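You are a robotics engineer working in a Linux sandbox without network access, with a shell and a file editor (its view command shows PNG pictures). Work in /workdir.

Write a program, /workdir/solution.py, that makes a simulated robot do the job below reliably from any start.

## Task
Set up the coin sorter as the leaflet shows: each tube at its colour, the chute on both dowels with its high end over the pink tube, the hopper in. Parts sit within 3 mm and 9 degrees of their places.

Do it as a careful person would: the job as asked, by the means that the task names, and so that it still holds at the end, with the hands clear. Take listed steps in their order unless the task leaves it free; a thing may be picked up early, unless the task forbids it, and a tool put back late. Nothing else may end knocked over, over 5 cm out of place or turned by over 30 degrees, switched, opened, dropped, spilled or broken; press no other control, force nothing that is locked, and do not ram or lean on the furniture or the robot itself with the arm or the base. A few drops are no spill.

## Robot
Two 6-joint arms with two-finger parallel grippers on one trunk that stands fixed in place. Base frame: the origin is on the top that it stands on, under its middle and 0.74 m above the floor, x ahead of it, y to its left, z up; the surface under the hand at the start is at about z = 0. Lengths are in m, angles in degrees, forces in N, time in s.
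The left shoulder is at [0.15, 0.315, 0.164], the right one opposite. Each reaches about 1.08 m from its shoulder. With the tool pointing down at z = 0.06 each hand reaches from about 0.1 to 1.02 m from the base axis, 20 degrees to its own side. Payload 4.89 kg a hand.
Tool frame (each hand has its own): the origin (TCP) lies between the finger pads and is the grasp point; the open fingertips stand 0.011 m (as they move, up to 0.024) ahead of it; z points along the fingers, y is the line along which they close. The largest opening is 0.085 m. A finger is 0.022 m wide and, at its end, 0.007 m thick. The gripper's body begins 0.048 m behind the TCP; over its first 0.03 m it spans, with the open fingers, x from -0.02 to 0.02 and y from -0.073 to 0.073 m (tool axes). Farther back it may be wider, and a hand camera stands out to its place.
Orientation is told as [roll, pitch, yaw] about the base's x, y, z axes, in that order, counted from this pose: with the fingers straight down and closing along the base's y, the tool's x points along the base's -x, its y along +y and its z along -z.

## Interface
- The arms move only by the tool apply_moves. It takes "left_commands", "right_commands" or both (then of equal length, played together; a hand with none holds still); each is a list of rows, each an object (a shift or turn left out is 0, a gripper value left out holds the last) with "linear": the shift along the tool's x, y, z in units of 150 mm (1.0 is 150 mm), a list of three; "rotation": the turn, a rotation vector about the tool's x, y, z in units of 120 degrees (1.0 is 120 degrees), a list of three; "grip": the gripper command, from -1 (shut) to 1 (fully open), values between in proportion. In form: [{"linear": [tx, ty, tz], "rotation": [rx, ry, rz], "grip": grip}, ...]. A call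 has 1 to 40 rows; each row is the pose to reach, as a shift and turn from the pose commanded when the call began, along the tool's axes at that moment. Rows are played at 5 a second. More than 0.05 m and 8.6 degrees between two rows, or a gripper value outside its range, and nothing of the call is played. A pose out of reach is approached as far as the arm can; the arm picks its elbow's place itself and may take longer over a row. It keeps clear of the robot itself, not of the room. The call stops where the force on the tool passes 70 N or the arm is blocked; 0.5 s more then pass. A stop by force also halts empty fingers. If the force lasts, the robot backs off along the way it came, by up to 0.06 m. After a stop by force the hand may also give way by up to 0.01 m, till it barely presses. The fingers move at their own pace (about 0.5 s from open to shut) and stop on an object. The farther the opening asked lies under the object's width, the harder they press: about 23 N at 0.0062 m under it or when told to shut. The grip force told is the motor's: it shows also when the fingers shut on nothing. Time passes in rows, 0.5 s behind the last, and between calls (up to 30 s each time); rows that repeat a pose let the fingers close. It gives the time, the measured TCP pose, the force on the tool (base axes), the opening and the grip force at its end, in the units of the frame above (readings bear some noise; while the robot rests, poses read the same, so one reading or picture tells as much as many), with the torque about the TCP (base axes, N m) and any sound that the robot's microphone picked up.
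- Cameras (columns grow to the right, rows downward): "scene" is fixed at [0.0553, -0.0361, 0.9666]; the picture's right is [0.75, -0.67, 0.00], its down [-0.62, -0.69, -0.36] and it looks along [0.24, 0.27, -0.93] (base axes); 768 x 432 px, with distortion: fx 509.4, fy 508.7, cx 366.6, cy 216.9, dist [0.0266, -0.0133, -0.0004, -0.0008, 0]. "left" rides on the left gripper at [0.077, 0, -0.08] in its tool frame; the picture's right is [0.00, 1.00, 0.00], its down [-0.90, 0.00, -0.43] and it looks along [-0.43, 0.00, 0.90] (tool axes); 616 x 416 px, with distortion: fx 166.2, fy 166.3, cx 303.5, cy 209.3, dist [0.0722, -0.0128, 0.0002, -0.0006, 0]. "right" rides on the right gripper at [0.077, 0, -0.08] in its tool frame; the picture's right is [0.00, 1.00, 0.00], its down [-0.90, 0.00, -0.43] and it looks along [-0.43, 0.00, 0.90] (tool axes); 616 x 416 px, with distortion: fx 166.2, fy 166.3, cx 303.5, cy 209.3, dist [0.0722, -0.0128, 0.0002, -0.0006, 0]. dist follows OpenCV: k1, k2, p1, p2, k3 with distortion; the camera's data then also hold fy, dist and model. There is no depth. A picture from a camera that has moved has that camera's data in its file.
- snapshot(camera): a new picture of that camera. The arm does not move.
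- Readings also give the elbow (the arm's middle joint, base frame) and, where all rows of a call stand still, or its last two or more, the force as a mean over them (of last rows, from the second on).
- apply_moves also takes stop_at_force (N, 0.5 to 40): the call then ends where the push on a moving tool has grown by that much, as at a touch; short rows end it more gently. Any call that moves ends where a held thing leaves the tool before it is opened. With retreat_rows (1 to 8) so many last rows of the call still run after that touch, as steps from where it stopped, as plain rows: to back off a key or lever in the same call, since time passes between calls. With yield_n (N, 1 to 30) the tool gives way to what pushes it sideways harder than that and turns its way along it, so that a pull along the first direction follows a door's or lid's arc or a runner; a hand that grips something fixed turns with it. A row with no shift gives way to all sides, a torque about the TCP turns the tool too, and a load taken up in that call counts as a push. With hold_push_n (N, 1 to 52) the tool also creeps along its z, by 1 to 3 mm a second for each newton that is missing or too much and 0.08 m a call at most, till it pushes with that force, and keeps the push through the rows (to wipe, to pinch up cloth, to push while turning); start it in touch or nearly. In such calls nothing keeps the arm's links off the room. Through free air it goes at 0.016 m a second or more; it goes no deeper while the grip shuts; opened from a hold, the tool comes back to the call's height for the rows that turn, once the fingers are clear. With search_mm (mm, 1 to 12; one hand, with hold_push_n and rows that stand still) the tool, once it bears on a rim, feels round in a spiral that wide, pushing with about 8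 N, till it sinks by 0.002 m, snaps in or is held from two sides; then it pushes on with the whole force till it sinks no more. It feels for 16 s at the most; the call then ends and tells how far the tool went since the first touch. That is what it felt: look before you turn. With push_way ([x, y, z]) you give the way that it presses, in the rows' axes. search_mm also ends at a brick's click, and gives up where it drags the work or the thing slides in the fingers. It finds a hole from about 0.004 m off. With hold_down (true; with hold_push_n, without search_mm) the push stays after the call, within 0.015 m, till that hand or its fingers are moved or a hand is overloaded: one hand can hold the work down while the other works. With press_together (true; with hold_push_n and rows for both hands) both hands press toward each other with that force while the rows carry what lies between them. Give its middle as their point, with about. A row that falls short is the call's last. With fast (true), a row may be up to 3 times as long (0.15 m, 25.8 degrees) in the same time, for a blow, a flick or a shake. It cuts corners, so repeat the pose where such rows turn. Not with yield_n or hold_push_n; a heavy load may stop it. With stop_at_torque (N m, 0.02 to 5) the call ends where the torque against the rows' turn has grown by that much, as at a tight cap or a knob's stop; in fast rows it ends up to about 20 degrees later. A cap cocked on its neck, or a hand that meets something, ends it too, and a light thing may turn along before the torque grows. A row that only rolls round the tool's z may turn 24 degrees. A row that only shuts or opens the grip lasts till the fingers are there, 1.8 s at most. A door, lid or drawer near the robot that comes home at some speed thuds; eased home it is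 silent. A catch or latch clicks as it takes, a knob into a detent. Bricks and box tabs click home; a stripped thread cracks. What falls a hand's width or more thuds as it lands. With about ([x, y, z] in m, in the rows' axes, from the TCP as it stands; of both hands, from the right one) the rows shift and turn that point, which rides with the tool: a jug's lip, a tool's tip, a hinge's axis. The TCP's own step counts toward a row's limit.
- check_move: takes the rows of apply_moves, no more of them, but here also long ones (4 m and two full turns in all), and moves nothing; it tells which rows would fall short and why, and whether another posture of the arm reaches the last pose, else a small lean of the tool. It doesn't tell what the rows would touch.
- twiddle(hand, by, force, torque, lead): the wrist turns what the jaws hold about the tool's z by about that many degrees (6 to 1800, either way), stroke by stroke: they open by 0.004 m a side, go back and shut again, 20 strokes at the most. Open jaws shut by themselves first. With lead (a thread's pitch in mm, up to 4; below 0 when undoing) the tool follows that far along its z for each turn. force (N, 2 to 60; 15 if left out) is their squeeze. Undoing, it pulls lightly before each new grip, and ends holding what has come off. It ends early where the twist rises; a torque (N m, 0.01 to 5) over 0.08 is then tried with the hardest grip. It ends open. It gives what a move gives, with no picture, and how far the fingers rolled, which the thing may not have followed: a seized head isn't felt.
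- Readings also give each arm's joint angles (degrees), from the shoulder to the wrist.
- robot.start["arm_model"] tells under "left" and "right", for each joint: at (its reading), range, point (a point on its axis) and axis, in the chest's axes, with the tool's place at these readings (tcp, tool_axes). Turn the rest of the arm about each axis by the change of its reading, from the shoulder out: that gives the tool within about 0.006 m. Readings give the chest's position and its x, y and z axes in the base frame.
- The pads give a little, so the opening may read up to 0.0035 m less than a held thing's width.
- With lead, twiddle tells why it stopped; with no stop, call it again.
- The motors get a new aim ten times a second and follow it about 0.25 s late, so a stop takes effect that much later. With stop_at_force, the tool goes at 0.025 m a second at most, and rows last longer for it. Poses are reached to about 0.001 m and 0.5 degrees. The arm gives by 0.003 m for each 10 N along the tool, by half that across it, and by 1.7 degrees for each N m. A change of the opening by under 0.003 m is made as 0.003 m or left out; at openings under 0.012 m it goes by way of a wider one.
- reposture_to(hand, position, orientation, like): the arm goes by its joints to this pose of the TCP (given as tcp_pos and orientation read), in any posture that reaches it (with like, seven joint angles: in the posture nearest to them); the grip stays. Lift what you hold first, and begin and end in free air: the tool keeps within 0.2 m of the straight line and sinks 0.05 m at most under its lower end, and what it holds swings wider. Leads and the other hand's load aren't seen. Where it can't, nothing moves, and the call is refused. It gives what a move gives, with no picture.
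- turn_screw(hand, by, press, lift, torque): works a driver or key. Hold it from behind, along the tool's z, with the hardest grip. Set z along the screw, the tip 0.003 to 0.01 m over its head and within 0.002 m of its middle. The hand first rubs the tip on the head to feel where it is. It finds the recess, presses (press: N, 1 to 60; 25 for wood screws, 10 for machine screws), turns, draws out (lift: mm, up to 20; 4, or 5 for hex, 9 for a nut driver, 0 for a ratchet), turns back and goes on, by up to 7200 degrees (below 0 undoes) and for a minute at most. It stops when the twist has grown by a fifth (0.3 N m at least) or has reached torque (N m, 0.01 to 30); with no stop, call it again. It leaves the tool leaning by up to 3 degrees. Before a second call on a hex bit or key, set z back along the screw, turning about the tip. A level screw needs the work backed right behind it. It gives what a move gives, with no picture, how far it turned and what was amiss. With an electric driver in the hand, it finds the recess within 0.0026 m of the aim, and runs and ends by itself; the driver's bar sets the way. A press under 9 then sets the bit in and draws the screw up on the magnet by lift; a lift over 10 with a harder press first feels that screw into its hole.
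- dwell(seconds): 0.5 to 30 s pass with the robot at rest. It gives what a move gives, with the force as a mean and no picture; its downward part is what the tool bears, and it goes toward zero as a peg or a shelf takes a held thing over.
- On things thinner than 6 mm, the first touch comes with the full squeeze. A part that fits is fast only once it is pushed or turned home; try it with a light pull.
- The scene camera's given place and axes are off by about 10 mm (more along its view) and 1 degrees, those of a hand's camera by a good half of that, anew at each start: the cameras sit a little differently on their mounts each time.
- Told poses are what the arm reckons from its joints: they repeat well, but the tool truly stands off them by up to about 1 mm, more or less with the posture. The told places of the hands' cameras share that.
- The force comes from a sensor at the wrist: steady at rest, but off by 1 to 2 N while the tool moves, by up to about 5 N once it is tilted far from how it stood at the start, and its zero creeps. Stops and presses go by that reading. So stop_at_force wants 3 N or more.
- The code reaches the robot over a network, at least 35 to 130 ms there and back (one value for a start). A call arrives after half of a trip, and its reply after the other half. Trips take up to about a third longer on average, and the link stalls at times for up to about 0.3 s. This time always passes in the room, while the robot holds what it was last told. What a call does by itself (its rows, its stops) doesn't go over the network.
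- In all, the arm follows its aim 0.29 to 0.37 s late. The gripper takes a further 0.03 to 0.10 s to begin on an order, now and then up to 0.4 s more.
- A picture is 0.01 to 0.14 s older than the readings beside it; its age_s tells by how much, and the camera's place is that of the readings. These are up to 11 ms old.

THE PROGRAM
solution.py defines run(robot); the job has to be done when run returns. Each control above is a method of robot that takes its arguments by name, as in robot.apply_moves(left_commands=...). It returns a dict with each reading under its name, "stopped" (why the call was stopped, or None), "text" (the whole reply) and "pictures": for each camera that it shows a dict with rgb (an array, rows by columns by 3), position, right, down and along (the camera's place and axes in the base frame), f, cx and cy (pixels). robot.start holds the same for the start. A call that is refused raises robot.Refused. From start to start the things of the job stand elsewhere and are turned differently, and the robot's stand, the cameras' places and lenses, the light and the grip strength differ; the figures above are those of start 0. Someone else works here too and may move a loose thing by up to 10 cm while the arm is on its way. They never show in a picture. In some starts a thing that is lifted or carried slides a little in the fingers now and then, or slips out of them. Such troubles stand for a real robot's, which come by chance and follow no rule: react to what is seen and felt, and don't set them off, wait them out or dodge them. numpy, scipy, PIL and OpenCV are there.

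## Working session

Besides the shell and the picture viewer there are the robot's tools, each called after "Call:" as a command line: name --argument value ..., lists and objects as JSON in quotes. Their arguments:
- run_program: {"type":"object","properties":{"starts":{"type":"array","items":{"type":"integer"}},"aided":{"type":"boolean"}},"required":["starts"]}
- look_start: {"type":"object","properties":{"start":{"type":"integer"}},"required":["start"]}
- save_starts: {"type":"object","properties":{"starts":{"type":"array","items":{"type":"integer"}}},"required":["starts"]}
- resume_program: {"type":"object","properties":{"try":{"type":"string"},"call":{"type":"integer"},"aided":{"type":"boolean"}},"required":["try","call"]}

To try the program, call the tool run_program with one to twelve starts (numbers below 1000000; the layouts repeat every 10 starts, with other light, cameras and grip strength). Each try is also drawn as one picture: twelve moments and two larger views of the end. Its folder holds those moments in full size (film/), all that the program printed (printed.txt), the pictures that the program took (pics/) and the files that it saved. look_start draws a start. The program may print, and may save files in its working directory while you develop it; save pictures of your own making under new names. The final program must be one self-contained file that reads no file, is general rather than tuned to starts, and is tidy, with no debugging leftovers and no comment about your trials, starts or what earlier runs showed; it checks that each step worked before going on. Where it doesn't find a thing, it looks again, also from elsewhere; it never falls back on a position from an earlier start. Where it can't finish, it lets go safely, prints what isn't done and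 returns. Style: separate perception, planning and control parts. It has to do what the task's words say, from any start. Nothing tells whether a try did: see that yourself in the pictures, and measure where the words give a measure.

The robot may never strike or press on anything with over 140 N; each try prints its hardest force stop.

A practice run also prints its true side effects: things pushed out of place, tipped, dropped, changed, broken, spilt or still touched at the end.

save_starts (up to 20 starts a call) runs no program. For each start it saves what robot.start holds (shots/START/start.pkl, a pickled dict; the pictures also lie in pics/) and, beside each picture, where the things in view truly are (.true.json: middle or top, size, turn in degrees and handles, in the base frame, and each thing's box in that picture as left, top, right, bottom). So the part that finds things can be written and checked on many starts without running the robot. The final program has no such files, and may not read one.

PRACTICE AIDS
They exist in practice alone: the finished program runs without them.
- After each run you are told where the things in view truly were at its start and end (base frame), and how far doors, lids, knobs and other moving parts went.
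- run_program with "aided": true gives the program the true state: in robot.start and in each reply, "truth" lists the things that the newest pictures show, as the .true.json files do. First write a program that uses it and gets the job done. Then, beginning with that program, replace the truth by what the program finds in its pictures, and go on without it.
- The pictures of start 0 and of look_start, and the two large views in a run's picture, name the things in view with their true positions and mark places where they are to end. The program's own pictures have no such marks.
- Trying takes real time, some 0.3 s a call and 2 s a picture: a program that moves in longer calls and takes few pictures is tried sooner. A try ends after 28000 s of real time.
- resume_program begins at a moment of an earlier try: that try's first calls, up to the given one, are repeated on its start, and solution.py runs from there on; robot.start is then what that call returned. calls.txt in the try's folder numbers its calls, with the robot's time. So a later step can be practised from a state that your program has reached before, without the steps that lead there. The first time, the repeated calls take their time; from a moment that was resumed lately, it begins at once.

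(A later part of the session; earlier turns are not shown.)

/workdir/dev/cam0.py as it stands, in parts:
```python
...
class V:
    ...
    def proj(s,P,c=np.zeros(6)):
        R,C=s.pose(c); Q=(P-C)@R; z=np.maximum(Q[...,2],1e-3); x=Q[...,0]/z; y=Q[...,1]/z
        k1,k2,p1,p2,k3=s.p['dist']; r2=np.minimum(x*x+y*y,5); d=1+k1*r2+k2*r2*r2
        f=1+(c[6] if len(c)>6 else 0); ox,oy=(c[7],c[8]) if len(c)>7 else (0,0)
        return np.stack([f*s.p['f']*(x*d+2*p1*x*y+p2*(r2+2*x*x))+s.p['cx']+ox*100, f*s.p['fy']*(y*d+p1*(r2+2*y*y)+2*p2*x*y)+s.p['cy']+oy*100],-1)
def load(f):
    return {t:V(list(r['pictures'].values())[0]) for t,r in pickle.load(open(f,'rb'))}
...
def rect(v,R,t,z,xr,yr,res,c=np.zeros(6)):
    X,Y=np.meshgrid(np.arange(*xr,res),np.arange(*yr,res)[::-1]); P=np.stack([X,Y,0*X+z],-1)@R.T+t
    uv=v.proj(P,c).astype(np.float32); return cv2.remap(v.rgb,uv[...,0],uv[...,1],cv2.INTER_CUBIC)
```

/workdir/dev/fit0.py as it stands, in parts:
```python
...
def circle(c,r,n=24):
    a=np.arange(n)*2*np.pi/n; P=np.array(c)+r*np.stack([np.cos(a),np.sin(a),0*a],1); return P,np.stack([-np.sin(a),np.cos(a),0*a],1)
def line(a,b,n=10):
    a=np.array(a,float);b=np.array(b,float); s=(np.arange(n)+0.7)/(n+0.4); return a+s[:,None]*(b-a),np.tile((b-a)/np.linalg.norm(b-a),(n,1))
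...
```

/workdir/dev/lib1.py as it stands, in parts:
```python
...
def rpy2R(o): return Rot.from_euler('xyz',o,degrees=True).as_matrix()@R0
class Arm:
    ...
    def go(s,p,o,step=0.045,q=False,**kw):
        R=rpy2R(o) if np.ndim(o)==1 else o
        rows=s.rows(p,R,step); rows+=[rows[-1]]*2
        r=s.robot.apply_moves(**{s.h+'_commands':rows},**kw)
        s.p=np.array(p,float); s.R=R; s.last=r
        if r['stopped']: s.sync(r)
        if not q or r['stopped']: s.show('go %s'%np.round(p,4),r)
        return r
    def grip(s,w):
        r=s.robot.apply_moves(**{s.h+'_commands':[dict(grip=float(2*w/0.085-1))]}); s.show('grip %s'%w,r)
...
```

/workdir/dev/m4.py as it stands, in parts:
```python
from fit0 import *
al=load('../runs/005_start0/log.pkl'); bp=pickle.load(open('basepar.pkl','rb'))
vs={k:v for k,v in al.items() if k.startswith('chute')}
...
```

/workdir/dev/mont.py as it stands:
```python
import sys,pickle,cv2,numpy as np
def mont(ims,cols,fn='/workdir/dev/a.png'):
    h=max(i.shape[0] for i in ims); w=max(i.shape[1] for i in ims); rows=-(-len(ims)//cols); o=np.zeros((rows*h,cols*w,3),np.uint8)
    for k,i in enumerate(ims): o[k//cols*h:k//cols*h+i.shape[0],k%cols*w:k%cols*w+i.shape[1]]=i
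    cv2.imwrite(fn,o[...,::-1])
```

View /workdir/dev/a.png

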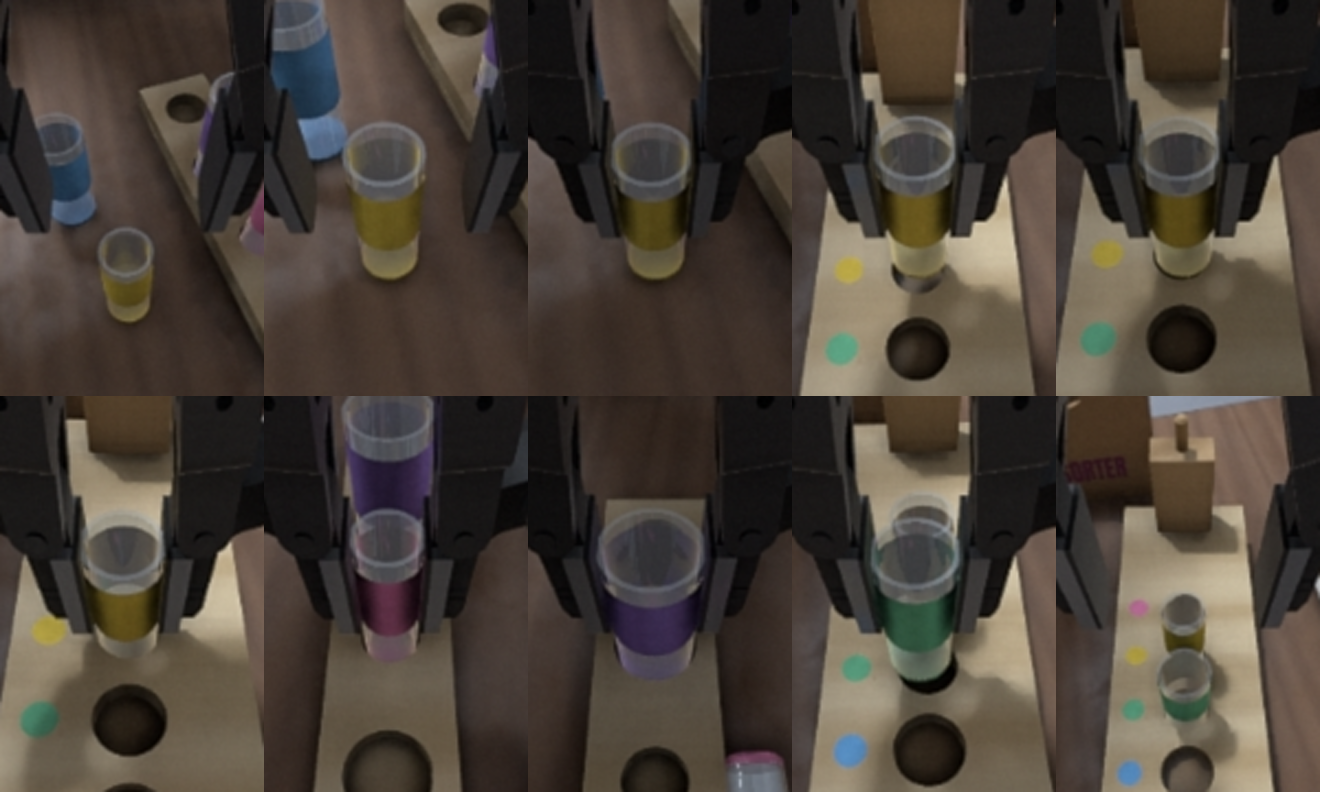

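View /workdir/dev/b.png

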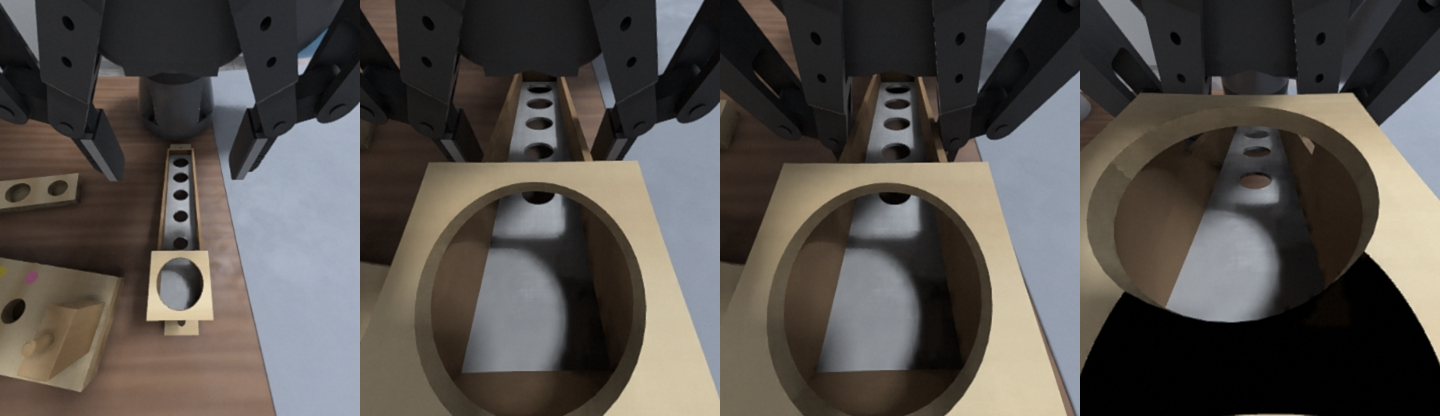

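```bash
cd /workdir
cat dev/lib1.py > solution.py; cat >> solution.py <<'E'
def run(robot):
    L=Arm(robot,'left');R=Arm(robot,'right')
    log=[]
    def snap(tag,c='right'):
        r=robot.snapshot(camera=c); r['read']=R.last; log.append((tag,r))
    def chk(A,poses,grip=None):
        rows=[]
        for p,o in poses:
            Rr=rpy2R(o); rows.append(dict(linear=list(map(float,A.R.T@(np.array(p)-A.p)/.15)),rotation=list(map(float,Rot.from_matrix(A.R.T@Rr).as_rotvec(degrees=True)/120))))
            if grip is not None: rows[-1]['grip']=grip
        t=time.time(); r=robot.check_move(**{A.h+'_commands':rows}); print(A.h,poses[-1],grip,round(time.time()-t,1),r['text'][:150].replace('hand would fall short',''))
    R.go([0.3,-0.3,0.35],[0,0,0],q=1)
    for yaw in(0,90,180-1):
        for z in (0.055,0.2):
            for g in (None,-0.2):
                chk(L,[([.4,.42,.2],[0,0,yaw/2]),([.4,.42,z],[0,0,yaw]),([.16,.42,z],[0,0,yaw])],g)
    chk(L,[([.4,.42,.055],[0,30,0]),([.16,.42,.055],[0,30,0])])
    chk(L,[([.4,.42,.2],[0,0,90]),([.4,.42,.055],[0,-30,179]),([.16,.42,.055],[0,-30,179])])
    L.go([0.3,0.75,0.40],[0,0,40],q=1);L.go([0.0,0.8,0.45],[0,0,100],q=1);L.go([-0.28,0.65,0.45],[0,0,160],q=1)
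    for yaw in(0,90,179):
        for z in (0.055,0.2):
            chk(R,[([.3,.0,.3],[0,0,yaw/2]),([.3,.0,z],[0,0,yaw]),([.0,.0,z],[0,0,yaw])])
    for yaw in(0,90,179):
        for g in (None,-0.2):
            chk(R,[([.3,.0,.3],[0,0,yaw/2]),([.25,.22,.055],[0,0,yaw]),([.11,.37,.055],[0,0,yaw])],g)
    R.go([0.3,-0.1,0.3],[0,0,90],q=1); R.go([0.22,0.0,0.25],[0,-40,179],q=1); snap('st0'); R.go([0.22,0.05,0.25],[0,-75,179]); snap('st1');
    R.go([0.25,0.0,0.25],[0,0,90],q=1);R.go([0.2,-0.15,0.25],[0,0,0],q=1); R.go([0.16,-0.107,0.07],[0,0,0],q=1); snap('h0'); R.go([0.19,-0.107,0.07],[0,0,0],q=1); snap('h1'); R.go([0.22,-0.107,0.12],[0,0,0],q=1)
    R.go([0.22,-0.107,0.07],[0,25,0]); snap('h2'); R.go([0.2,-0.107,0.05],[0,35,0]); snap('h3')
    R.go([0.22,-0.107,0.2],[0,0,0],q=1); R.go([0.3,0.1,0.3],[0,0,0],q=1);
    L.go([0.0,0.8,0.45],[0,0,100],q=1);L.go([0.3,0.6,0.40],[0,0,20],q=1); L.go([0.3,0.30,0.36],[0,0,-40],q=1);  L.go([0.3,0.26,0.37],[0,-65,-90]); snap('g0','left'); R.grip(0.025); snap('g1','left'); R.go([0.3,0.1,0.3],[0,0,90],q=1); snap('g2','left'); R.grip(0.085); snap('g3','left')
    pickle.dump(log,open('log.pkl','wb'))
E
```

```text
(no output)
```

Call:
run_program --starts '[0]'

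```text
start 0: the program ran to its end; ended at 60 s after 59 calls; force stops 0; side effects: none; picture: runs/007_start0/film.png
truly, at the start (base frame, m): sorter base middle [0.382, 0.192, 0.051], turned -104.0 degrees; pink coin tube middle [0.245, 0.122, 0.035], turned 95.0 degrees; yellow coin tube middle [0.165, 0.107, 0.03], turned -1.0 degrees; green coin tube middle [0.079, 0.132, 0.03], turned 46.0 degrees; blue coin tube middle [0.147, 0.179, 0.03], turned 100.0 degrees; purple coin tube middle [0.241, 0.176, 0.035], turned 95.0 degrees; coin chute middle [0.292, 0.414, 0.046], turned 176.0 degrees; bottle-top hopper middle [0.266, -0.107, 0.028], turned 90.0 degrees; coin sorter leaflet middle [0.588, 0.13, 0.133], turned -94.0 degrees; pink plug middle [0.352, -0.152, 0.006], turned -90.0 degrees; tube holder middle [0.245, 0.122, 0.007], turned -85.0 degrees; pink plug middle [0.352, -0.248, 0.006], turned -90.0 degrees; pink lead middle [0.249, -0.2, 0.003]; yellow plug middle [0.352, -0.292, 0.006], turned -90.0 degrees
truly, at the end (base frame, m): sorter base middle [0.382, 0.192, 0.051], turned -104.0 degrees; pink coin tube middle [0.245, 0.122, 0.035], turned 95.0 degrees; yellow coin tube middle [0.165, 0.107, 0.03], turned -1.0 degrees; green coin tube middle [0.079, 0.132, 0.03], turned 46.0 degrees; blue coin tube middle [0.147, 0.179, 0.03], turned 100.0 degrees; purple coin tube middle [0.241, 0.176, 0.035], turned 95.0 degrees; coin chute middle [0.292, 0.414, 0.046], turned 176.0 degrees; bottle-top hopper middle [0.266, -0.107, 0.028], turned 90.0 degrees; tube holder middle [0.245, 0.122, 0.007], turned -85.0 degrees; coin sorter leaflet middle [0.588, 0.13, 0.133], turned -94.0 degrees; pink plug middle [0.352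, -0.152, 0.006], turned -90.0 degrees; pink lead middle [0.249, -0.2, 0.003]
(row 3: the arm would meet the robot's body; short by 0.106 m and 0.0 degrees; no clear posture reaches the last po
right ([0.0, 0.0, 0.2], [0, 0, 90]) None 0.2 right : row 3 (row 3: the arm would meet the robot's body; short by 0.06 m and 0.0 degrees; no clear posture reaches the last pos
right ([0.0, 0.0, 0.055], [0, 0, 179]) None 0.2 right : row 3 (row 3: the arm would meet the robot's body; short by 0.064 m and 0.0 degrees; no clear posture reaches the last po
right ([0.0, 0.0, 0.2], [0, 0, 179]) None 0.2 right : row 3 (row 3: the arm would meet the robot's body; short by 0.029 m and 0.0 degrees; no clear posture reaches the last po
right ([0.11, 0.37, 0.055], [0, 0, 0]) None 0.2 right : row 3 (row 3: the arm would meet the robot's body; short by 0.063 m and 0.0 degrees; no clear posture reaches the last po
right ([0.11, 0.37, 0.055], [0, 0, 0]) -0.2 0.2 right : row 3 (row 3: the arm would meet the robot's body; short by 0.063 m and 0.0 degrees; no clear posture reaches the last po
right ([0.11, 0.37, 0.055], [0, 0, 90]) None 0.2 right : row 3 (row 3: the arm would meet the robot's body; short by 0.071 m and 0.0 degrees; no clear posture reaches the last po
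right ([0.11, 0.37, 0.055], [0, 0, 90]) -0.2 0.2 right : row 3 (row 3: the arm would meet the robot's body; short by 0.071 m and 0.0 degrees; no clear posture reaches the last po
right ([0.11, 0.37, 0.055], [0, 0, 179]) None 0.2 right : row 3 (row 3: the arm would meet the robot's body; short by 0.062 m and 0.0 degrees; no clear posture reaches the last po
right ([0.11, 0.37, 0.055], [0, 0, 179]) -0.2 0.2 right : row 3 (row 3: the arm would meet the robot's body; short by 0.062 m and 0.0 degrees; no clear posture reaches the last po
go [0.22 0.05 0.25] [0.2205, 0.0498, 0.2504] [-0.7, -74.9, 179.5] F [1.0, 0.1, -7.9] [-0.08, 1.07, 0.06] w 0.0851 0.1 t 21.4 None []
go [ 0.22  -0.107  0.07 ] [0.2195, -0.1071, 0.0704] [-0.1, 25.2, 0.0] F [0.2, 0.5, -2.2] [-0.1, 0.13, 0.04] w 0.0851 0.0 t 35.8 None []
go [ 0.2   -0.107  0.05 ] [0.1997, -0.1075, 0.0503] [0.0, 34.9, 0.1] F [0.7, 0.9, -3.1] [-0.14, 0.33, 0.08] w 0.0851 0.0 t 37.3 None []
go [0.3  0.26 0.37] [0.3, 0.2597, 0.3701] [0.4, -64.9, -90.2] F [-1.4, -2.5, -1.0] [-0.04, -0.23, 0.15] w 0.0851 0.0 t 53.8 None []
grip 0.025 [0.2998, 0.0997, 0.3002] [-0.1, 0.0, 0.0] F [-0.1, -0.3, 0.1] [0.01, -0.05, 0.01] w 0.0248 0.1 t 55.1 None []
grip 0.085 [0.2999, 0.0997, 0.2998] [0.1, 0.0, 89.9] F [-0.3, -1.2, -0.3] [0.16, -0.07, -0.02] w 0.0851 0.1 t 60.1 None []
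```

```bash
cd /workdir; head -20 runs/007_start0/printed.txt | sed 's/row 3 (row 3: the arm would meet//; s/degrees;.*//' ; cd dev; python3 - <<'E'
from mont import *
log=dict(pickle.load(open('../runs/007_start0/log.pkl','rb')))
g=lambda k:list(log[k]['pictures'].values())[0]['rgb'][::-1,::-1]
z=lambda k,a,b,f:cv2.resize(g(k)[a[0]:a[1],b[0]:b[1]],None,fx=f,fy=f,interpolation=cv2.INTER_CUBIC)
mont([z('st0',(60,416),(60,560),1),z('st1',(60,416),(60,560),1),z('h0',(70,170),(240,380),3.5),z('g0',(100,416),(60,560),1),z('g1',(100,416),(60,560),1),z('g2',(100,416),(60,560),1)],3)
E
```

```text
left ([0.16, 0.42, 0.055], [0, 0, 0]) None 0.1 left :  the robot's body; short by 0.125 m and 0.0 
left ([0.16, 0.42, 0.055], [0, 0, 0]) -0.2 0.1 left :  the robot's body; short by 0.125 m and 0.0 
left ([0.16, 0.42, 0.2], [0, 0, 0]) None 0.1 left :  the robot's body; short by 0.105 m and 0.0 
left ([0.16, 0.42, 0.2], [0, 0, 0]) -0.2 0.1 left :  the robot's body; short by 0.105 m and 0.0 
left ([0.16, 0.42, 0.055], [0, 0, 90]) None 0.1 left :  the robot's body; short by 0.125 m and 0.0 
left ([0.16, 0.42, 0.055], [0, 0, 90]) -0.2 0.1 left :  the robot's body; short by 0.125 m and 0.0 
left ([0.16, 0.42, 0.2], [0, 0, 90]) None 0.1 left :  the robot's body; short by 0.105 m and 0.0 
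left ([0.16, 0.42, 0.2], [0, 0, 90]) -0.2 0.1 left :  the robot's body; short by 0.105 m and 0.0 
left ([0.16, 0.42, 0.055], [0, 0, 179]) None 0.2 left :  the robot's body; short by 0.125 m and 0.0 
left ([0.16, 0.42, 0.055], [0, 0, 179]) -0.2 0.2 left :  the robot's body; short by 0.125 m and 0.0 
left ([0.16, 0.42, 0.2], [0, 0, 179]) None 0.2 left :  the robot's body; short by 0.105 m and 0.0 
left ([0.16, 0.42, 0.2], [0, 0, 179]) -0.2 0.2 left :  the robot's body; short by 0.105 m and 0.0 
left ([0.16, 0.42, 0.055], [0, 30, 0]) None 0.1 left : row 2 (row 2: the arm would meet the robot's body; short by 0.026 m and 0.0 
left ([0.16, 0.42, 0.055], [0, -30, 179]) None 0.2 left :  the robot's body; short by 0.02 m and 0.0 
right ([0.0, 0.0, 0.055], [0, 0, 0]) None 0.4 right :  the robot's body; short by 0.103 m and 0.0 
right ([0.0, 0.0, 0.2], [0, 0, 0]) None 0.1 right :  the robot's body; short by 0.067 m and 0.0 
right ([0.0, 0.0, 0.055], [0, 0, 90]) None 0.2 right :  the robot's body; short by 0.106 m and 0.0 
right ([0.0, 0.0, 0.2], [0, 0, 90]) None 0.2 right :  the robot's body; short by 0.06 m and 0.0 
right ([0.0, 0.0, 0.055], [0, 0, 179]) None 0.2 right :  the robot's body; short by 0.064 m and 0.0 
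right ([0.0, 0.0, 0.2], [0, 0, 179]) None 0.2 right :  the robot's body; short by 0.029 m and 0.0 
```

View /workdir/dev/a.png

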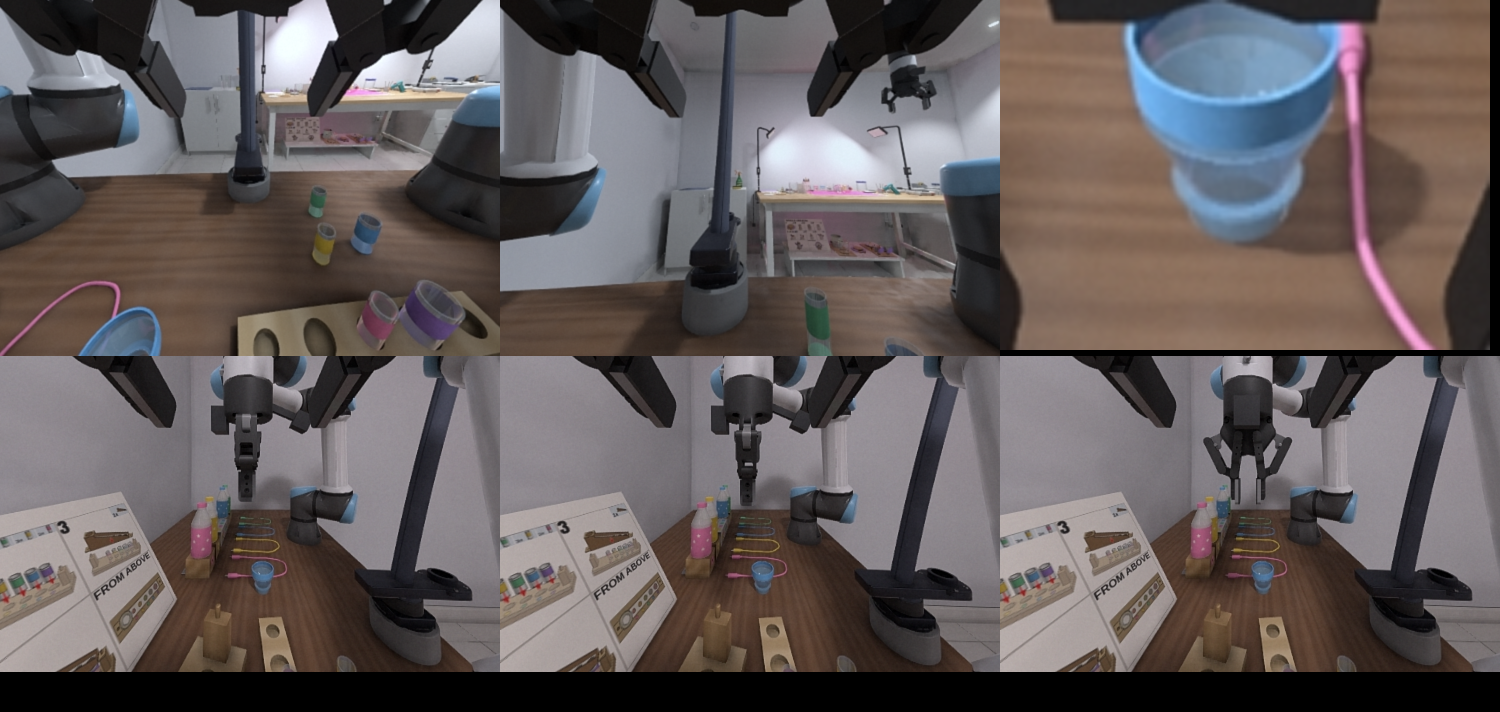

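```bash
cd /workdir/dev; cat > m5.py <<'E'
from fit0 import *
from mont import mont
vs=load('../runs/007_start0/log.pkl'); bp=pickle.load(open('basepar.pkl','rb')); c=np.array([bp['c%d'%i] for i in range(6)])
def view(v,ex,t,xr,yr,res,c,step,gain=1.5):
    ex=np.array(ex,float); R=np.column_stack([ex,[0,0,1],np.cross(ex,[0,0,1])]); im=rect(v,R,np.array(t),0,xr,yr,res,c)
    im=np.ascontiguousarray(np.clip(im*gain,0,255).astype(np.uint8))
    for x in np.arange(np.ceil(xr[0]/step)*step,xr[1],step):
        u=int(round((x-xr[0])/res)); cv2.line(im,(u,0),(u,6),(255,255,0)); cv2.putText(im,'%d'%round(x*1000),(u-10,18),0,0.3,(255,255,0))
        for y in np.arange(np.ceil(yr[0]/step)*step,yr[1],step): cv2.circle(im,(u,im.shape[0]-1-int(round((y-yr[0])/res))),1,(255,0,0),-1)
    for y in np.arange(np.ceil(yr[0]/step)*step,yr[1],step):
        u=im.shape[0]-1-int(round((y-yr[0])/res)); cv2.putText(im,'%d'%round(y*1000),(2,u+3),0,0.3,(255,255,0))
    return im
z=np.zeros(6)
ims=[view(vs['g1'],[-1,0,0],[.3,.1,.3],(-.11,.11),(-.04,.18),.0005,z,.02,2),view(vs['g2'],[-1,0,0],[.3,.1,.3],(-.11,.11),(-.04,.18),.0005,z,.02,2),view(vs['g3'],[-1,0,0],[.3,.1,.3],(-.11,.11),(-.04,.18),.0005,z,.02,2),
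view(vs['g1'],[1,0,0],[0,0,0],(-.25,.2),(-.03,.41),.001,z,.05),view(vs['st1'],[0,1,0],[0,0,0],(-.22,.22),(-.03,.41),.001,c,.05),view(vs['h1'],[0,1,0],[.2662,-.1075,0],(-.04,.04),(-.02,.066),.0002,c,.01,1.2)]
mont(ims,3)
E
python3 m5.py
```

```text
(no output)
```

View /workdir/dev/a.png

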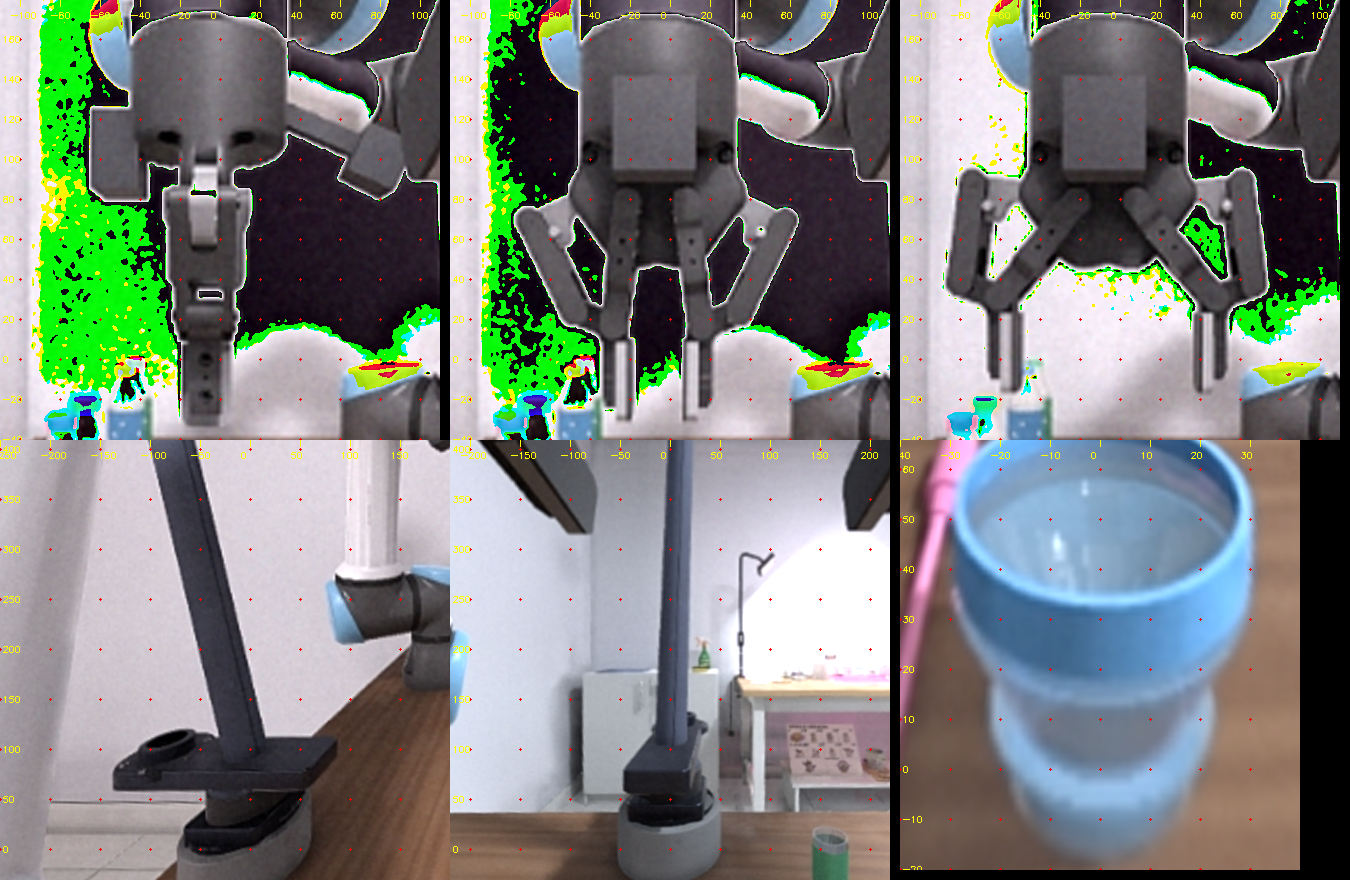

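```bash
cd /workdir
cat > src/a_geometry.py <<'E'
"""Sets up the coin sorter: five tubes at their colours, the chute on its dowels, the hopper in.

The file has five parts: geometry, models of the things, perception, planning and control.
Poses are 4 x 4 matrices in the base frame, lengths are in metres and angles in degrees.
"""
from collections import namedtuple
from itertools import product

import cv2
import numpy as np
from scipy import ndimage
from scipy.spatial.transform import Rotation

# ======================================================================================
# Geometry
# ======================================================================================

UP = np.array([0.0, 0.0, 1.0])
TOOL_DOWN = np.diag([-1.0, 1.0, -1.0, 1.0])


def frame(rotation=np.eye(3), position=(0, 0, 0)):
    rotation = np.asarray(rotation, float)
    pose = np.zeros(rotation.shape[:-2] + (4, 4))
    pose[..., :3, :3], pose[..., :3, 3], pose[..., 3, 3] = rotation, position, 1
    return pose


def shift(x=0.0, y=0.0, z=0.0):
    return frame(position=(x, y, z))


def turn(axis, angle):
    return frame(Rotation.from_euler(axis, angle, degrees=True).as_matrix())


def motion(step):
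    """The pose of a shift and a rotation vector, given as six numbers (or rows of six)."""
    step = np.asarray(step, float)
    return frame(Rotation.from_rotvec(step[..., 3:], degrees=True).as_matrix(), step[..., :3])


def step_of(pose):
    rotation = Rotation.from_matrix(pose[..., :3, :3]).as_rotvec(degrees=True)
    return np.concatenate([pose[..., :3, 3], rotation], -1)


def invert(pose):
    return np.linalg.inv(pose)


def carry(pose, points):
    """Points given in a pose's own frame, in the outer frame; one set for each pose."""
    points = np.asarray(points, float)
    if pose.ndim == 2:
        return points @ pose[:3, :3].T + pose[:3, 3]
    return points @ pose[:, :3, :3].transpose(0, 2, 1) + pose[:, None, :3, 3]


def length(vectors):
    return np.sqrt(np.sum(np.square(vectors), -1))


def unit(vectors):
    vectors = np.asarray(vectors, float)
    return vectors / np.maximum(length(vectors), 1e-12)[..., None]


def angle_between(a, b):
    return np.degrees(np.arccos(np.clip(np.sum(unit(a) * unit(b), -1), -1, 1)))


def gap(a, b):
    """Distance and angle between two poses."""
    step = step_of(invert(a) @ b)
    return length(step[..., :3]), length(step[..., 3:])


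def swing(a, b):
    """The shortest turn that takes direction a to direction b."""
    return motion(np.r_[0, 0, 0, unit(np.cross(a, b)) * angle_between(a, b)])


def straight(a, b, pitch, angle=7.5):
    """Evenly spaced poses after a, up to b."""
    step = step_of(invert(a) @ b)
    count = int(np.ceil(max(length(step[:3]) / pitch, length(step[3:]) / angle, 1)))
    return a @ motion(np.arange(1, count + 1)[:, None] / count * step)


def ring(radius, z, count, x=0.0, y=0.0):
    angles = np.arange(count) * 2 * np.pi / count
    return np.c_[x + radius * np.cos(angles), y + radius * np.sin(angles), np.full(count, z)]


def grid(xs, ys, zs):
    return np.array(list(product(xs, ys, zs)), float)


class Solid:
    """A box, or a cylinder round its own z axis, for collision and line-of-sight tests."""

    def __init__(self, pose, half, is_round=False):
        self.pose, self.half, self.is_round = pose, np.asarray(half, float), is_round

    @classmethod
    def box(cls, low, high):
        low, high = np.asarray(low, float), np.asarray(high, float)
        return cls(shift(*(low + high) / 2), np.abs(high - low) / 2)

    @classmethod
    def rod(cls, a, b, radius):
        a, b = np.asarray(a, float), np.asarray(b, float)
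        return cls(shift(*(a + b) / 2) @ swing(UP, b - a), (radius, radius, length(b - a) / 2), True)

    def at(self, pose):
        return Solid(pose @ self.pose, self.half, self.is_round)

    def grown(self, margin):
        return Solid(self.pose, self.half + margin, self.is_round)

    def local(self, points):
        return (points - self.pose[:3, 3]) @ self.pose[:3, :3]

    def distance(self, points):
        """Signed distance of the points from the surface."""
        x, y, z = np.moveaxis(np.abs(self.local(points)), -1, 0)
        z = z - self.half[2]
        if self.is_round:
            x = y = np.hypot(x, y) - self.half[0]
            across = np.maximum(x, 0) ** 2
        else:
            x, y = x - self.half[0], y - self.half[1]
            across = np.maximum(x, 0) ** 2 + np.maximum(y, 0) ** 2
        return np.sqrt(across + np.maximum(z, 0) ** 2) + np.minimum(np.maximum(np.maximum(x, y), z), 0)

    def hides(self, eye, points):
        """Whether the solid lies between the eye and each point."""
        start = self.local(eye)
        ray = self.local(points) - start
        ray = np.where(np.abs(ray) < 1e-9, 1e-9, ray)
        a, b = (-self.half - start) / ray, (self.half - start) / ray
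        enter, leave = np.minimum(a, b), np.maximum(a, b)
        if self.is_round:
            square = ray[..., 0] ** 2 + ray[..., 1] ** 2
            middle = -(ray[..., 0] * start[..., 0] + ray[..., 1] * start[..., 1]) / square
            outside = start[..., 0] ** 2 + start[..., 1] ** 2 - self.half[0] ** 2
            chord = np.sqrt(np.maximum(middle ** 2 - outside / square, 0))
            enter[..., :2], leave[..., :2] = (middle - chord)[..., None], (middle + chord)[..., None]
        return np.minimum(leave.min(-1), 1) > np.maximum(enter.max(-1), 0) + 1e-6


def hidden(solids, eye, points):
    result = np.zeros(points.shape[:-1], bool)
    for solid in solids:
        result |= solid.hides(eye, points)
    return result
E
cat > dev/m6.py <<'E'
import pickle,numpy as np,sys
sys.path.insert(0,'/workdir/dev')
from lib0 import rpy2R
from scipy.spatial.transform import Rotation as Rot
log=pickle.load(open('/workdir/runs/006_start0/log.pkl','rb'))
M=[]
for t,r in log:
    p=r['pictures']['right']; rd=r['read']; R=rpy2R(rd['right_orientation'])
    Rc=np.column_stack([p['right'],p['down'],p['along']]); M.append(np.r_[R.T@(p['position']-np.array(rd['right_tcp_pos']))*1000,Rot.from_matrix(R.T@Rc).as_euler('xyz',degrees=True)])
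M=np.array(M); np.set_printoptions(precision=2,suppress=True); print(np.median(M,0),M.std(0)); print(M[:8])
for s in range(5):
    d=pickle.load(open(f'/workdir/shots/{s}/start.pkl','rb'))
    for h in('left','right'):
        p=d['pictures'][h]; R=rpy2R(d[h+'_orientation']);Rc=np.column_stack([p['right'],p['down'],p['along']]); print(np.r_[R.T@(p['position']-np.array(d[h+'_tcp_pos']))*1000,Rot.from_matrix(R.T@Rc).as_euler('xyz',degrees=True)],p['cx'],p['cy'],p['dist'])
E
python3 dev/m6.py; cd dev; cat > m7.py <<'E'
import cam0
from fit0 import *
al=load('../runs/005_start0/log.pkl'); bp=pickle.load(open('basepar.pkl','rb'))
al.update(load('../runs/007_start0/log.pkl'))
vs={k:al[k] for k in['tube8','tube9','tube10','tube11','h0','h1','h2','h3']}
c=np.array([bp['c%d'%i] for i in range(6)])
from mont import mont
ims=[]
for k,v in vs.items():
    u=v.proj(np.array([.2662,-.1075,.035]),c); Z=4; h=48; x0,y0=int(u[0])-h,int(u[1])-h
    f=1 if k not in('h2','h3') else 1
    im=cv2.resize(np.pad(v.rgb,((60,60),(60,60),(0,0)))[y0+60:y0+60+2*h,x0+60:x0+60+2*h],None,fx=Z,fy=Z,interpolation=cv2.INTER_CUBIC)
    for r,z,col in[(.029,.055,(255,0,0)),(.028,.041,(255,255,0)),(.0205,.012,(0,255,0)),(.0175,0,(255,0,255)),(.0155,0,(255,255,255))]:
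        for q in v.proj(circle([.2662,-.1075,z],r,30)[0],c): cv2.circle(im,tuple(((q-[x0,y0]+.5)*Z-.5).round().astype(int).tolist()),1,col,-1)
    ims.append(im)
mont(ims,4)
E
python3 m7.py
```

```text
[ 77.25  -0.73 -80.05 -25.55  -0.02  90.04] [0.29 0.49 0.21 0.06 0.04 0.03]
[[ 77.15  -0.58 -79.7  -25.52  -0.04  90.03]
 [ 77.24  -0.77 -79.87 -25.61  -0.04  90.03]
 [ 77.1   -0.77 -80.   -25.52  -0.04  90.03]
 [ 77.37  -0.94 -80.   -25.54  -0.03  90.03]
 [ 77.29  -0.99 -80.07 -25.62   0.03  90.01]
 [ 77.35  -0.73 -80.17 -25.56   0.02  90.  ]
 [ 77.44  -0.9  -80.12 -25.59  -0.03  90.04]
 [ 77.44  -0.9  -80.12 -25.59  -0.03  90.04]]
[ 77.2    0.7  -79.7  -25.56   0.08  90.06] 303.5 209.3 [ 0.07 -0.01  0.   -0.    0.  ]
[ 76.4   -0.77 -80.2  -25.5    0.07  89.97] 303.5 209.3 [ 0.07 -0.01  0.   -0.    0.  ]
[ 77.36  -0.5  -79.94 -25.6    0.01  89.94] 303.5 209.3 [ 0.07 -0.01  0.   -0.    0.  ]
[ 77.2    0.7  -80.2  -25.56   0.04  89.96] 303.5 209.3 [ 0.07 -0.01  0.   -0.    0.  ]
[ 76.7   -0.7  -79.9  -25.56   0.02  89.98] 303.5 209.3 [ 0.07 -0.01  0.   -0.    0.  ]
[ 77.7    0.26 -80.2  -25.5    0.02  89.92] 303.5 209.3 [ 0.07 -0.01  0.   -0.    0.  ]
[ 76.9   -0.4  -79.8  -25.48  -0.02  90.14] 303.5 209.3 [ 0.07 -0.01  0.   -0.    0.  ]
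[ 77.3    0.6  -80.2  -25.5   -0.02  90.14] 303.5 209.3 [ 0.07 -0.01  0.   -0.    0.  ]
[ 77.3   -0.16 -79.9  -25.52  -0.04  90.07] 303.5 209.3 [ 0.07 -0.01  0.   -0.    0.  ]
[ 76.56   0.2  -79.63 -25.48   0.04  90.06] 303.5 209.3 [ 0.07 -0.01  0.   -0.    0.  ]
```

View /workdir/dev/a.png

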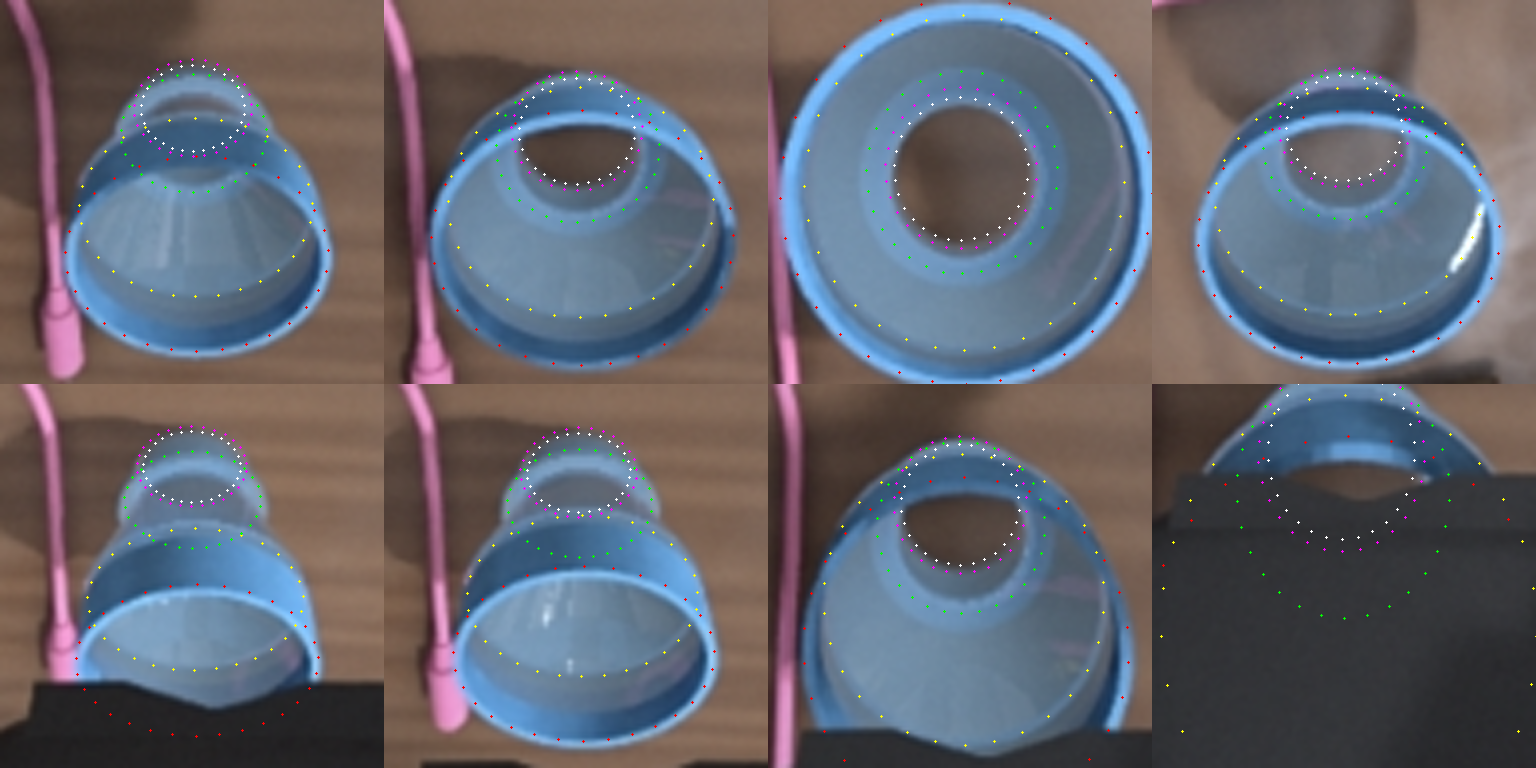

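```bash
cd /workdir/dev; cat > m6.py <<'E'
import pickle,numpy as np,sys
from lib0 import rpy2R
np.set_printoptions(precision=2,suppress=True,linewidth=150)
for run in('005','006'):
  log=pickle.load(open(f'/workdir/runs/{run}_start0/log.pkl','rb'))
  for t,r in log[1:40:2]:
    if 'right' not in r['pictures']: continue
    p=r['pictures']['right']; rd=r['read']; R=rpy2R(rd['right_orientation'])
    d=(p['position']-np.array(rd['right_tcp_pos'])-R@[.077,0,-.08])*1000
    print(t,rd['right_tcp_pos'],rd['right_orientation'],'world',d,'tool',R.T@d)
E
python3 m6.py
```

```text
base0 [0.3795, 0.1897, 0.1998] [-0.2, 0.1, 0.1] world [ 0.76 -0.55 -0.23] tool [-0.76 -0.55  0.23]
base2 [0.3401, 0.1902, 0.1409] [0.2, -19.9, -14.2] world [ 0.76 -0.47 -0.11] tool [-0.76 -0.27  0.39]
base4 [0.3602, 0.1001, 0.1405] [0.4, 0.2, -13.9] world [ 0.91 -0.49 -0.27] tool [-1.   -0.26  0.26]
base6 [0.3892, 0.25, 0.1403] [-0.2, 0.1, 75.9] world [ 0.5  -0.42  0.07] tool [ 0.29 -0.58 -0.06]
base8 [0.3709, 0.1998, 0.1999] [-0.1, -0.2, 150.3] world [ 0.54 -0.29  0.37] tool [ 0.61 -0.02 -0.37]
base10 [0.3697, 0.1998, 0.2004] [-0.3, -0.1, 39.7] world [ 0.62 -0.65 -0.06] tool [-0.06 -0.89  0.07]
base12 [0.3599, 0.0998, 0.1403] [0.1, 0.6, -90.0] world [ 0.84 -0.26 -0.2 ] tool [-0.26  0.84  0.2 ]
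chute1 [0.2896, 0.3798, 0.1306] [-0.2, 0.0, 85.7] world [ 0.45 -0.44 -0.1 ] tool [ 0.4  -0.48  0.1 ]
chute3 [0.3792, 0.3795, 0.1396] [-0.1, -20.1, 86.1] world [ 1.03 -0.54  0.23] tool [ 0.36 -1.06 -0.38]
chute5 [0.3293, 0.4101, 0.1402] [-0.4, 0.0, 176.0] world [ 0.53 -0.37  0.1 ] tool [ 0.55  0.33 -0.1 ]
chute7 [0.3301, 0.3297, 0.1396] [0.0, 0.1, 129.9] world [ 1.   -0.54 -0.03] tool [ 1.05 -0.42  0.04]
tube1 [0.1473, 0.1798, 0.1091] [-0.4, 0.0, -0.2] world [ 0.7  -0.43  0.1 ] tool [-0.7  -0.43 -0.1 ]
tube3 [0.1202, 0.1312, 0.1003] [0.2, 0.0, 90.2] world [ 0.45 -0.3   0.2 ] tool [ 0.3  -0.45 -0.2 ]
tube5 [0.24, 0.1498, 0.0999] [0.5, 0.1, 60.1] world [ 0.51 -0.42 -0.33] tool [ 0.11 -0.65  0.33]
tube7 [0.2001, 0.0002, 0.0797] [0.2, -0.1, 0.0] world [ 0.64 -0.32  0.03] tool [-0.64 -0.32 -0.04]
tube9 [0.2666, -0.1076, 0.0803] [-0.3, 0.2, 0.0] world [ 0.92 -0.72 -0.17] tool [-0.92 -0.72  0.17]
tube11 [0.2663, -0.107, 0.0801] [-0.3, -0.3, 80.1] world [ 0.22 -0.41 -0.19] tool [ 0.36 -0.29  0.19]
at1 [0.1649, 0.1069, 0.0552] [0.1, 0.1, 75.9] world [ 0.69 -0.42 -0.13] tool [ 0.24 -0.77  0.13]
over1 [0.387, 0.207, 0.0957] [0.1, 0.0, 75.9] world [ 0.82 -0.59  0.  ] tool [ 0.37 -0.94 -0.  ]
search1 [0.3827, 0.2001, 0.0698] [-0.9, -0.2, 76.3] world [ 0.62 -0.52  0.18] tool [ 0.35 -0.73 -0.17]
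b [0.38, 0.2, 0.1451] [0.9, 0.3, 75.8] world [ 0.77 -0.65  0.11] tool [ 0.44 -0.9  -0.12]
at2 [0.0758, 0.1321, 0.0554] [0.7, -0.1, 99.8] world [ 0.41 -0.55 -0.16] tool [ 0.61 -0.31  0.15]
over2 [0.3744, 0.1709, 0.0906] [1.0, 0.2, 75.9] world [ 0.64 -0.45  0.04] tool [ 0.28 -0.73 -0.06]
search2 [0.3763, 0.1678, 0.073] [0.6, 0.7, 75.8] world [ 0.54 -0.3   0.07] tool [ 0.16 -0.59 -0.07]
b [0.3761, 0.1676, 0.1499] [0.2, -0.2, 75.8] world [ 0.89 -0.31  0.17] tool [ 0.09 -0.94 -0.17]
at3 [0.147, 0.1787, 0.0549] [0.2, -0.2, 75.8] world [ 0.79 -0.61  0.47] tool [ 0.4  -0.91 -0.47]
over3 [0.3715, 0.1367, 0.0949] [0.0, 0.0, 75.9] world [ 0.56 -0.22 -0.2 ] tool [ 0.08 -0.6   0.2 ]
search3 [0.3712, 0.1378, 0.0847] [-0.2, -0.1, 75.1] world [ 0.6  -0.73  0.13] tool [ 0.55 -0.77 -0.13]
b [0.3707, 0.1375, 0.1463] [0.1, 0.2, 76.6] world [ 0.84 -0.34 -0.07] tool [ 0.13 -0.9   0.07]
at0 [0.2457, 0.1205, 0.0574] [0.4, 0.1, 95.7] world [ 0.51 -0.38 -0.03] tool [ 0.42 -0.47  0.03]
over0 [0.3957, 0.2439, 0.0946] [0.0, -0.1, 76.0] world [ 0.76 -0.35  0.13] tool [ 0.16 -0.82 -0.13]
after0 [0.3959, 0.2441, 0.1497] [0.0, -0.1, 76.0] world [ 0.66 -0.25  0.13] tool [ 0.08 -0.7  -0.13]
hover4 [0.2404, 0.1756, 0.1097] [-0.1, -0.2, 94.9] world [ 0.74 -0.49  0.17] tool [ 0.55 -0.69 -0.17]
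held4 [0.2406, 0.1757, 0.0598] [0.0, -0.2, 94.9] world [ 0.3  -0.5  -0.03] tool [ 0.53 -0.25  0.03]
down4 [0.3601, 0.1025, 0.0978] [0.1, -0.2, 75.7] world [ 0.85 -0.08  0.17] tool [-0.13 -0.85 -0.17]
after4 [0.362, 0.0993, 0.1475] [-0.1, 0.4, 75.8] world [ 0.99 -0.63  0.26] tool [ 0.37 -1.11 -0.26]
choverp [0.3118, 0.4119, 0.1553] [0.5, 0.1, 176.8] world [ 0.22 -0.41  0.07] tool [ 0.24  0.39 -0.06]
```

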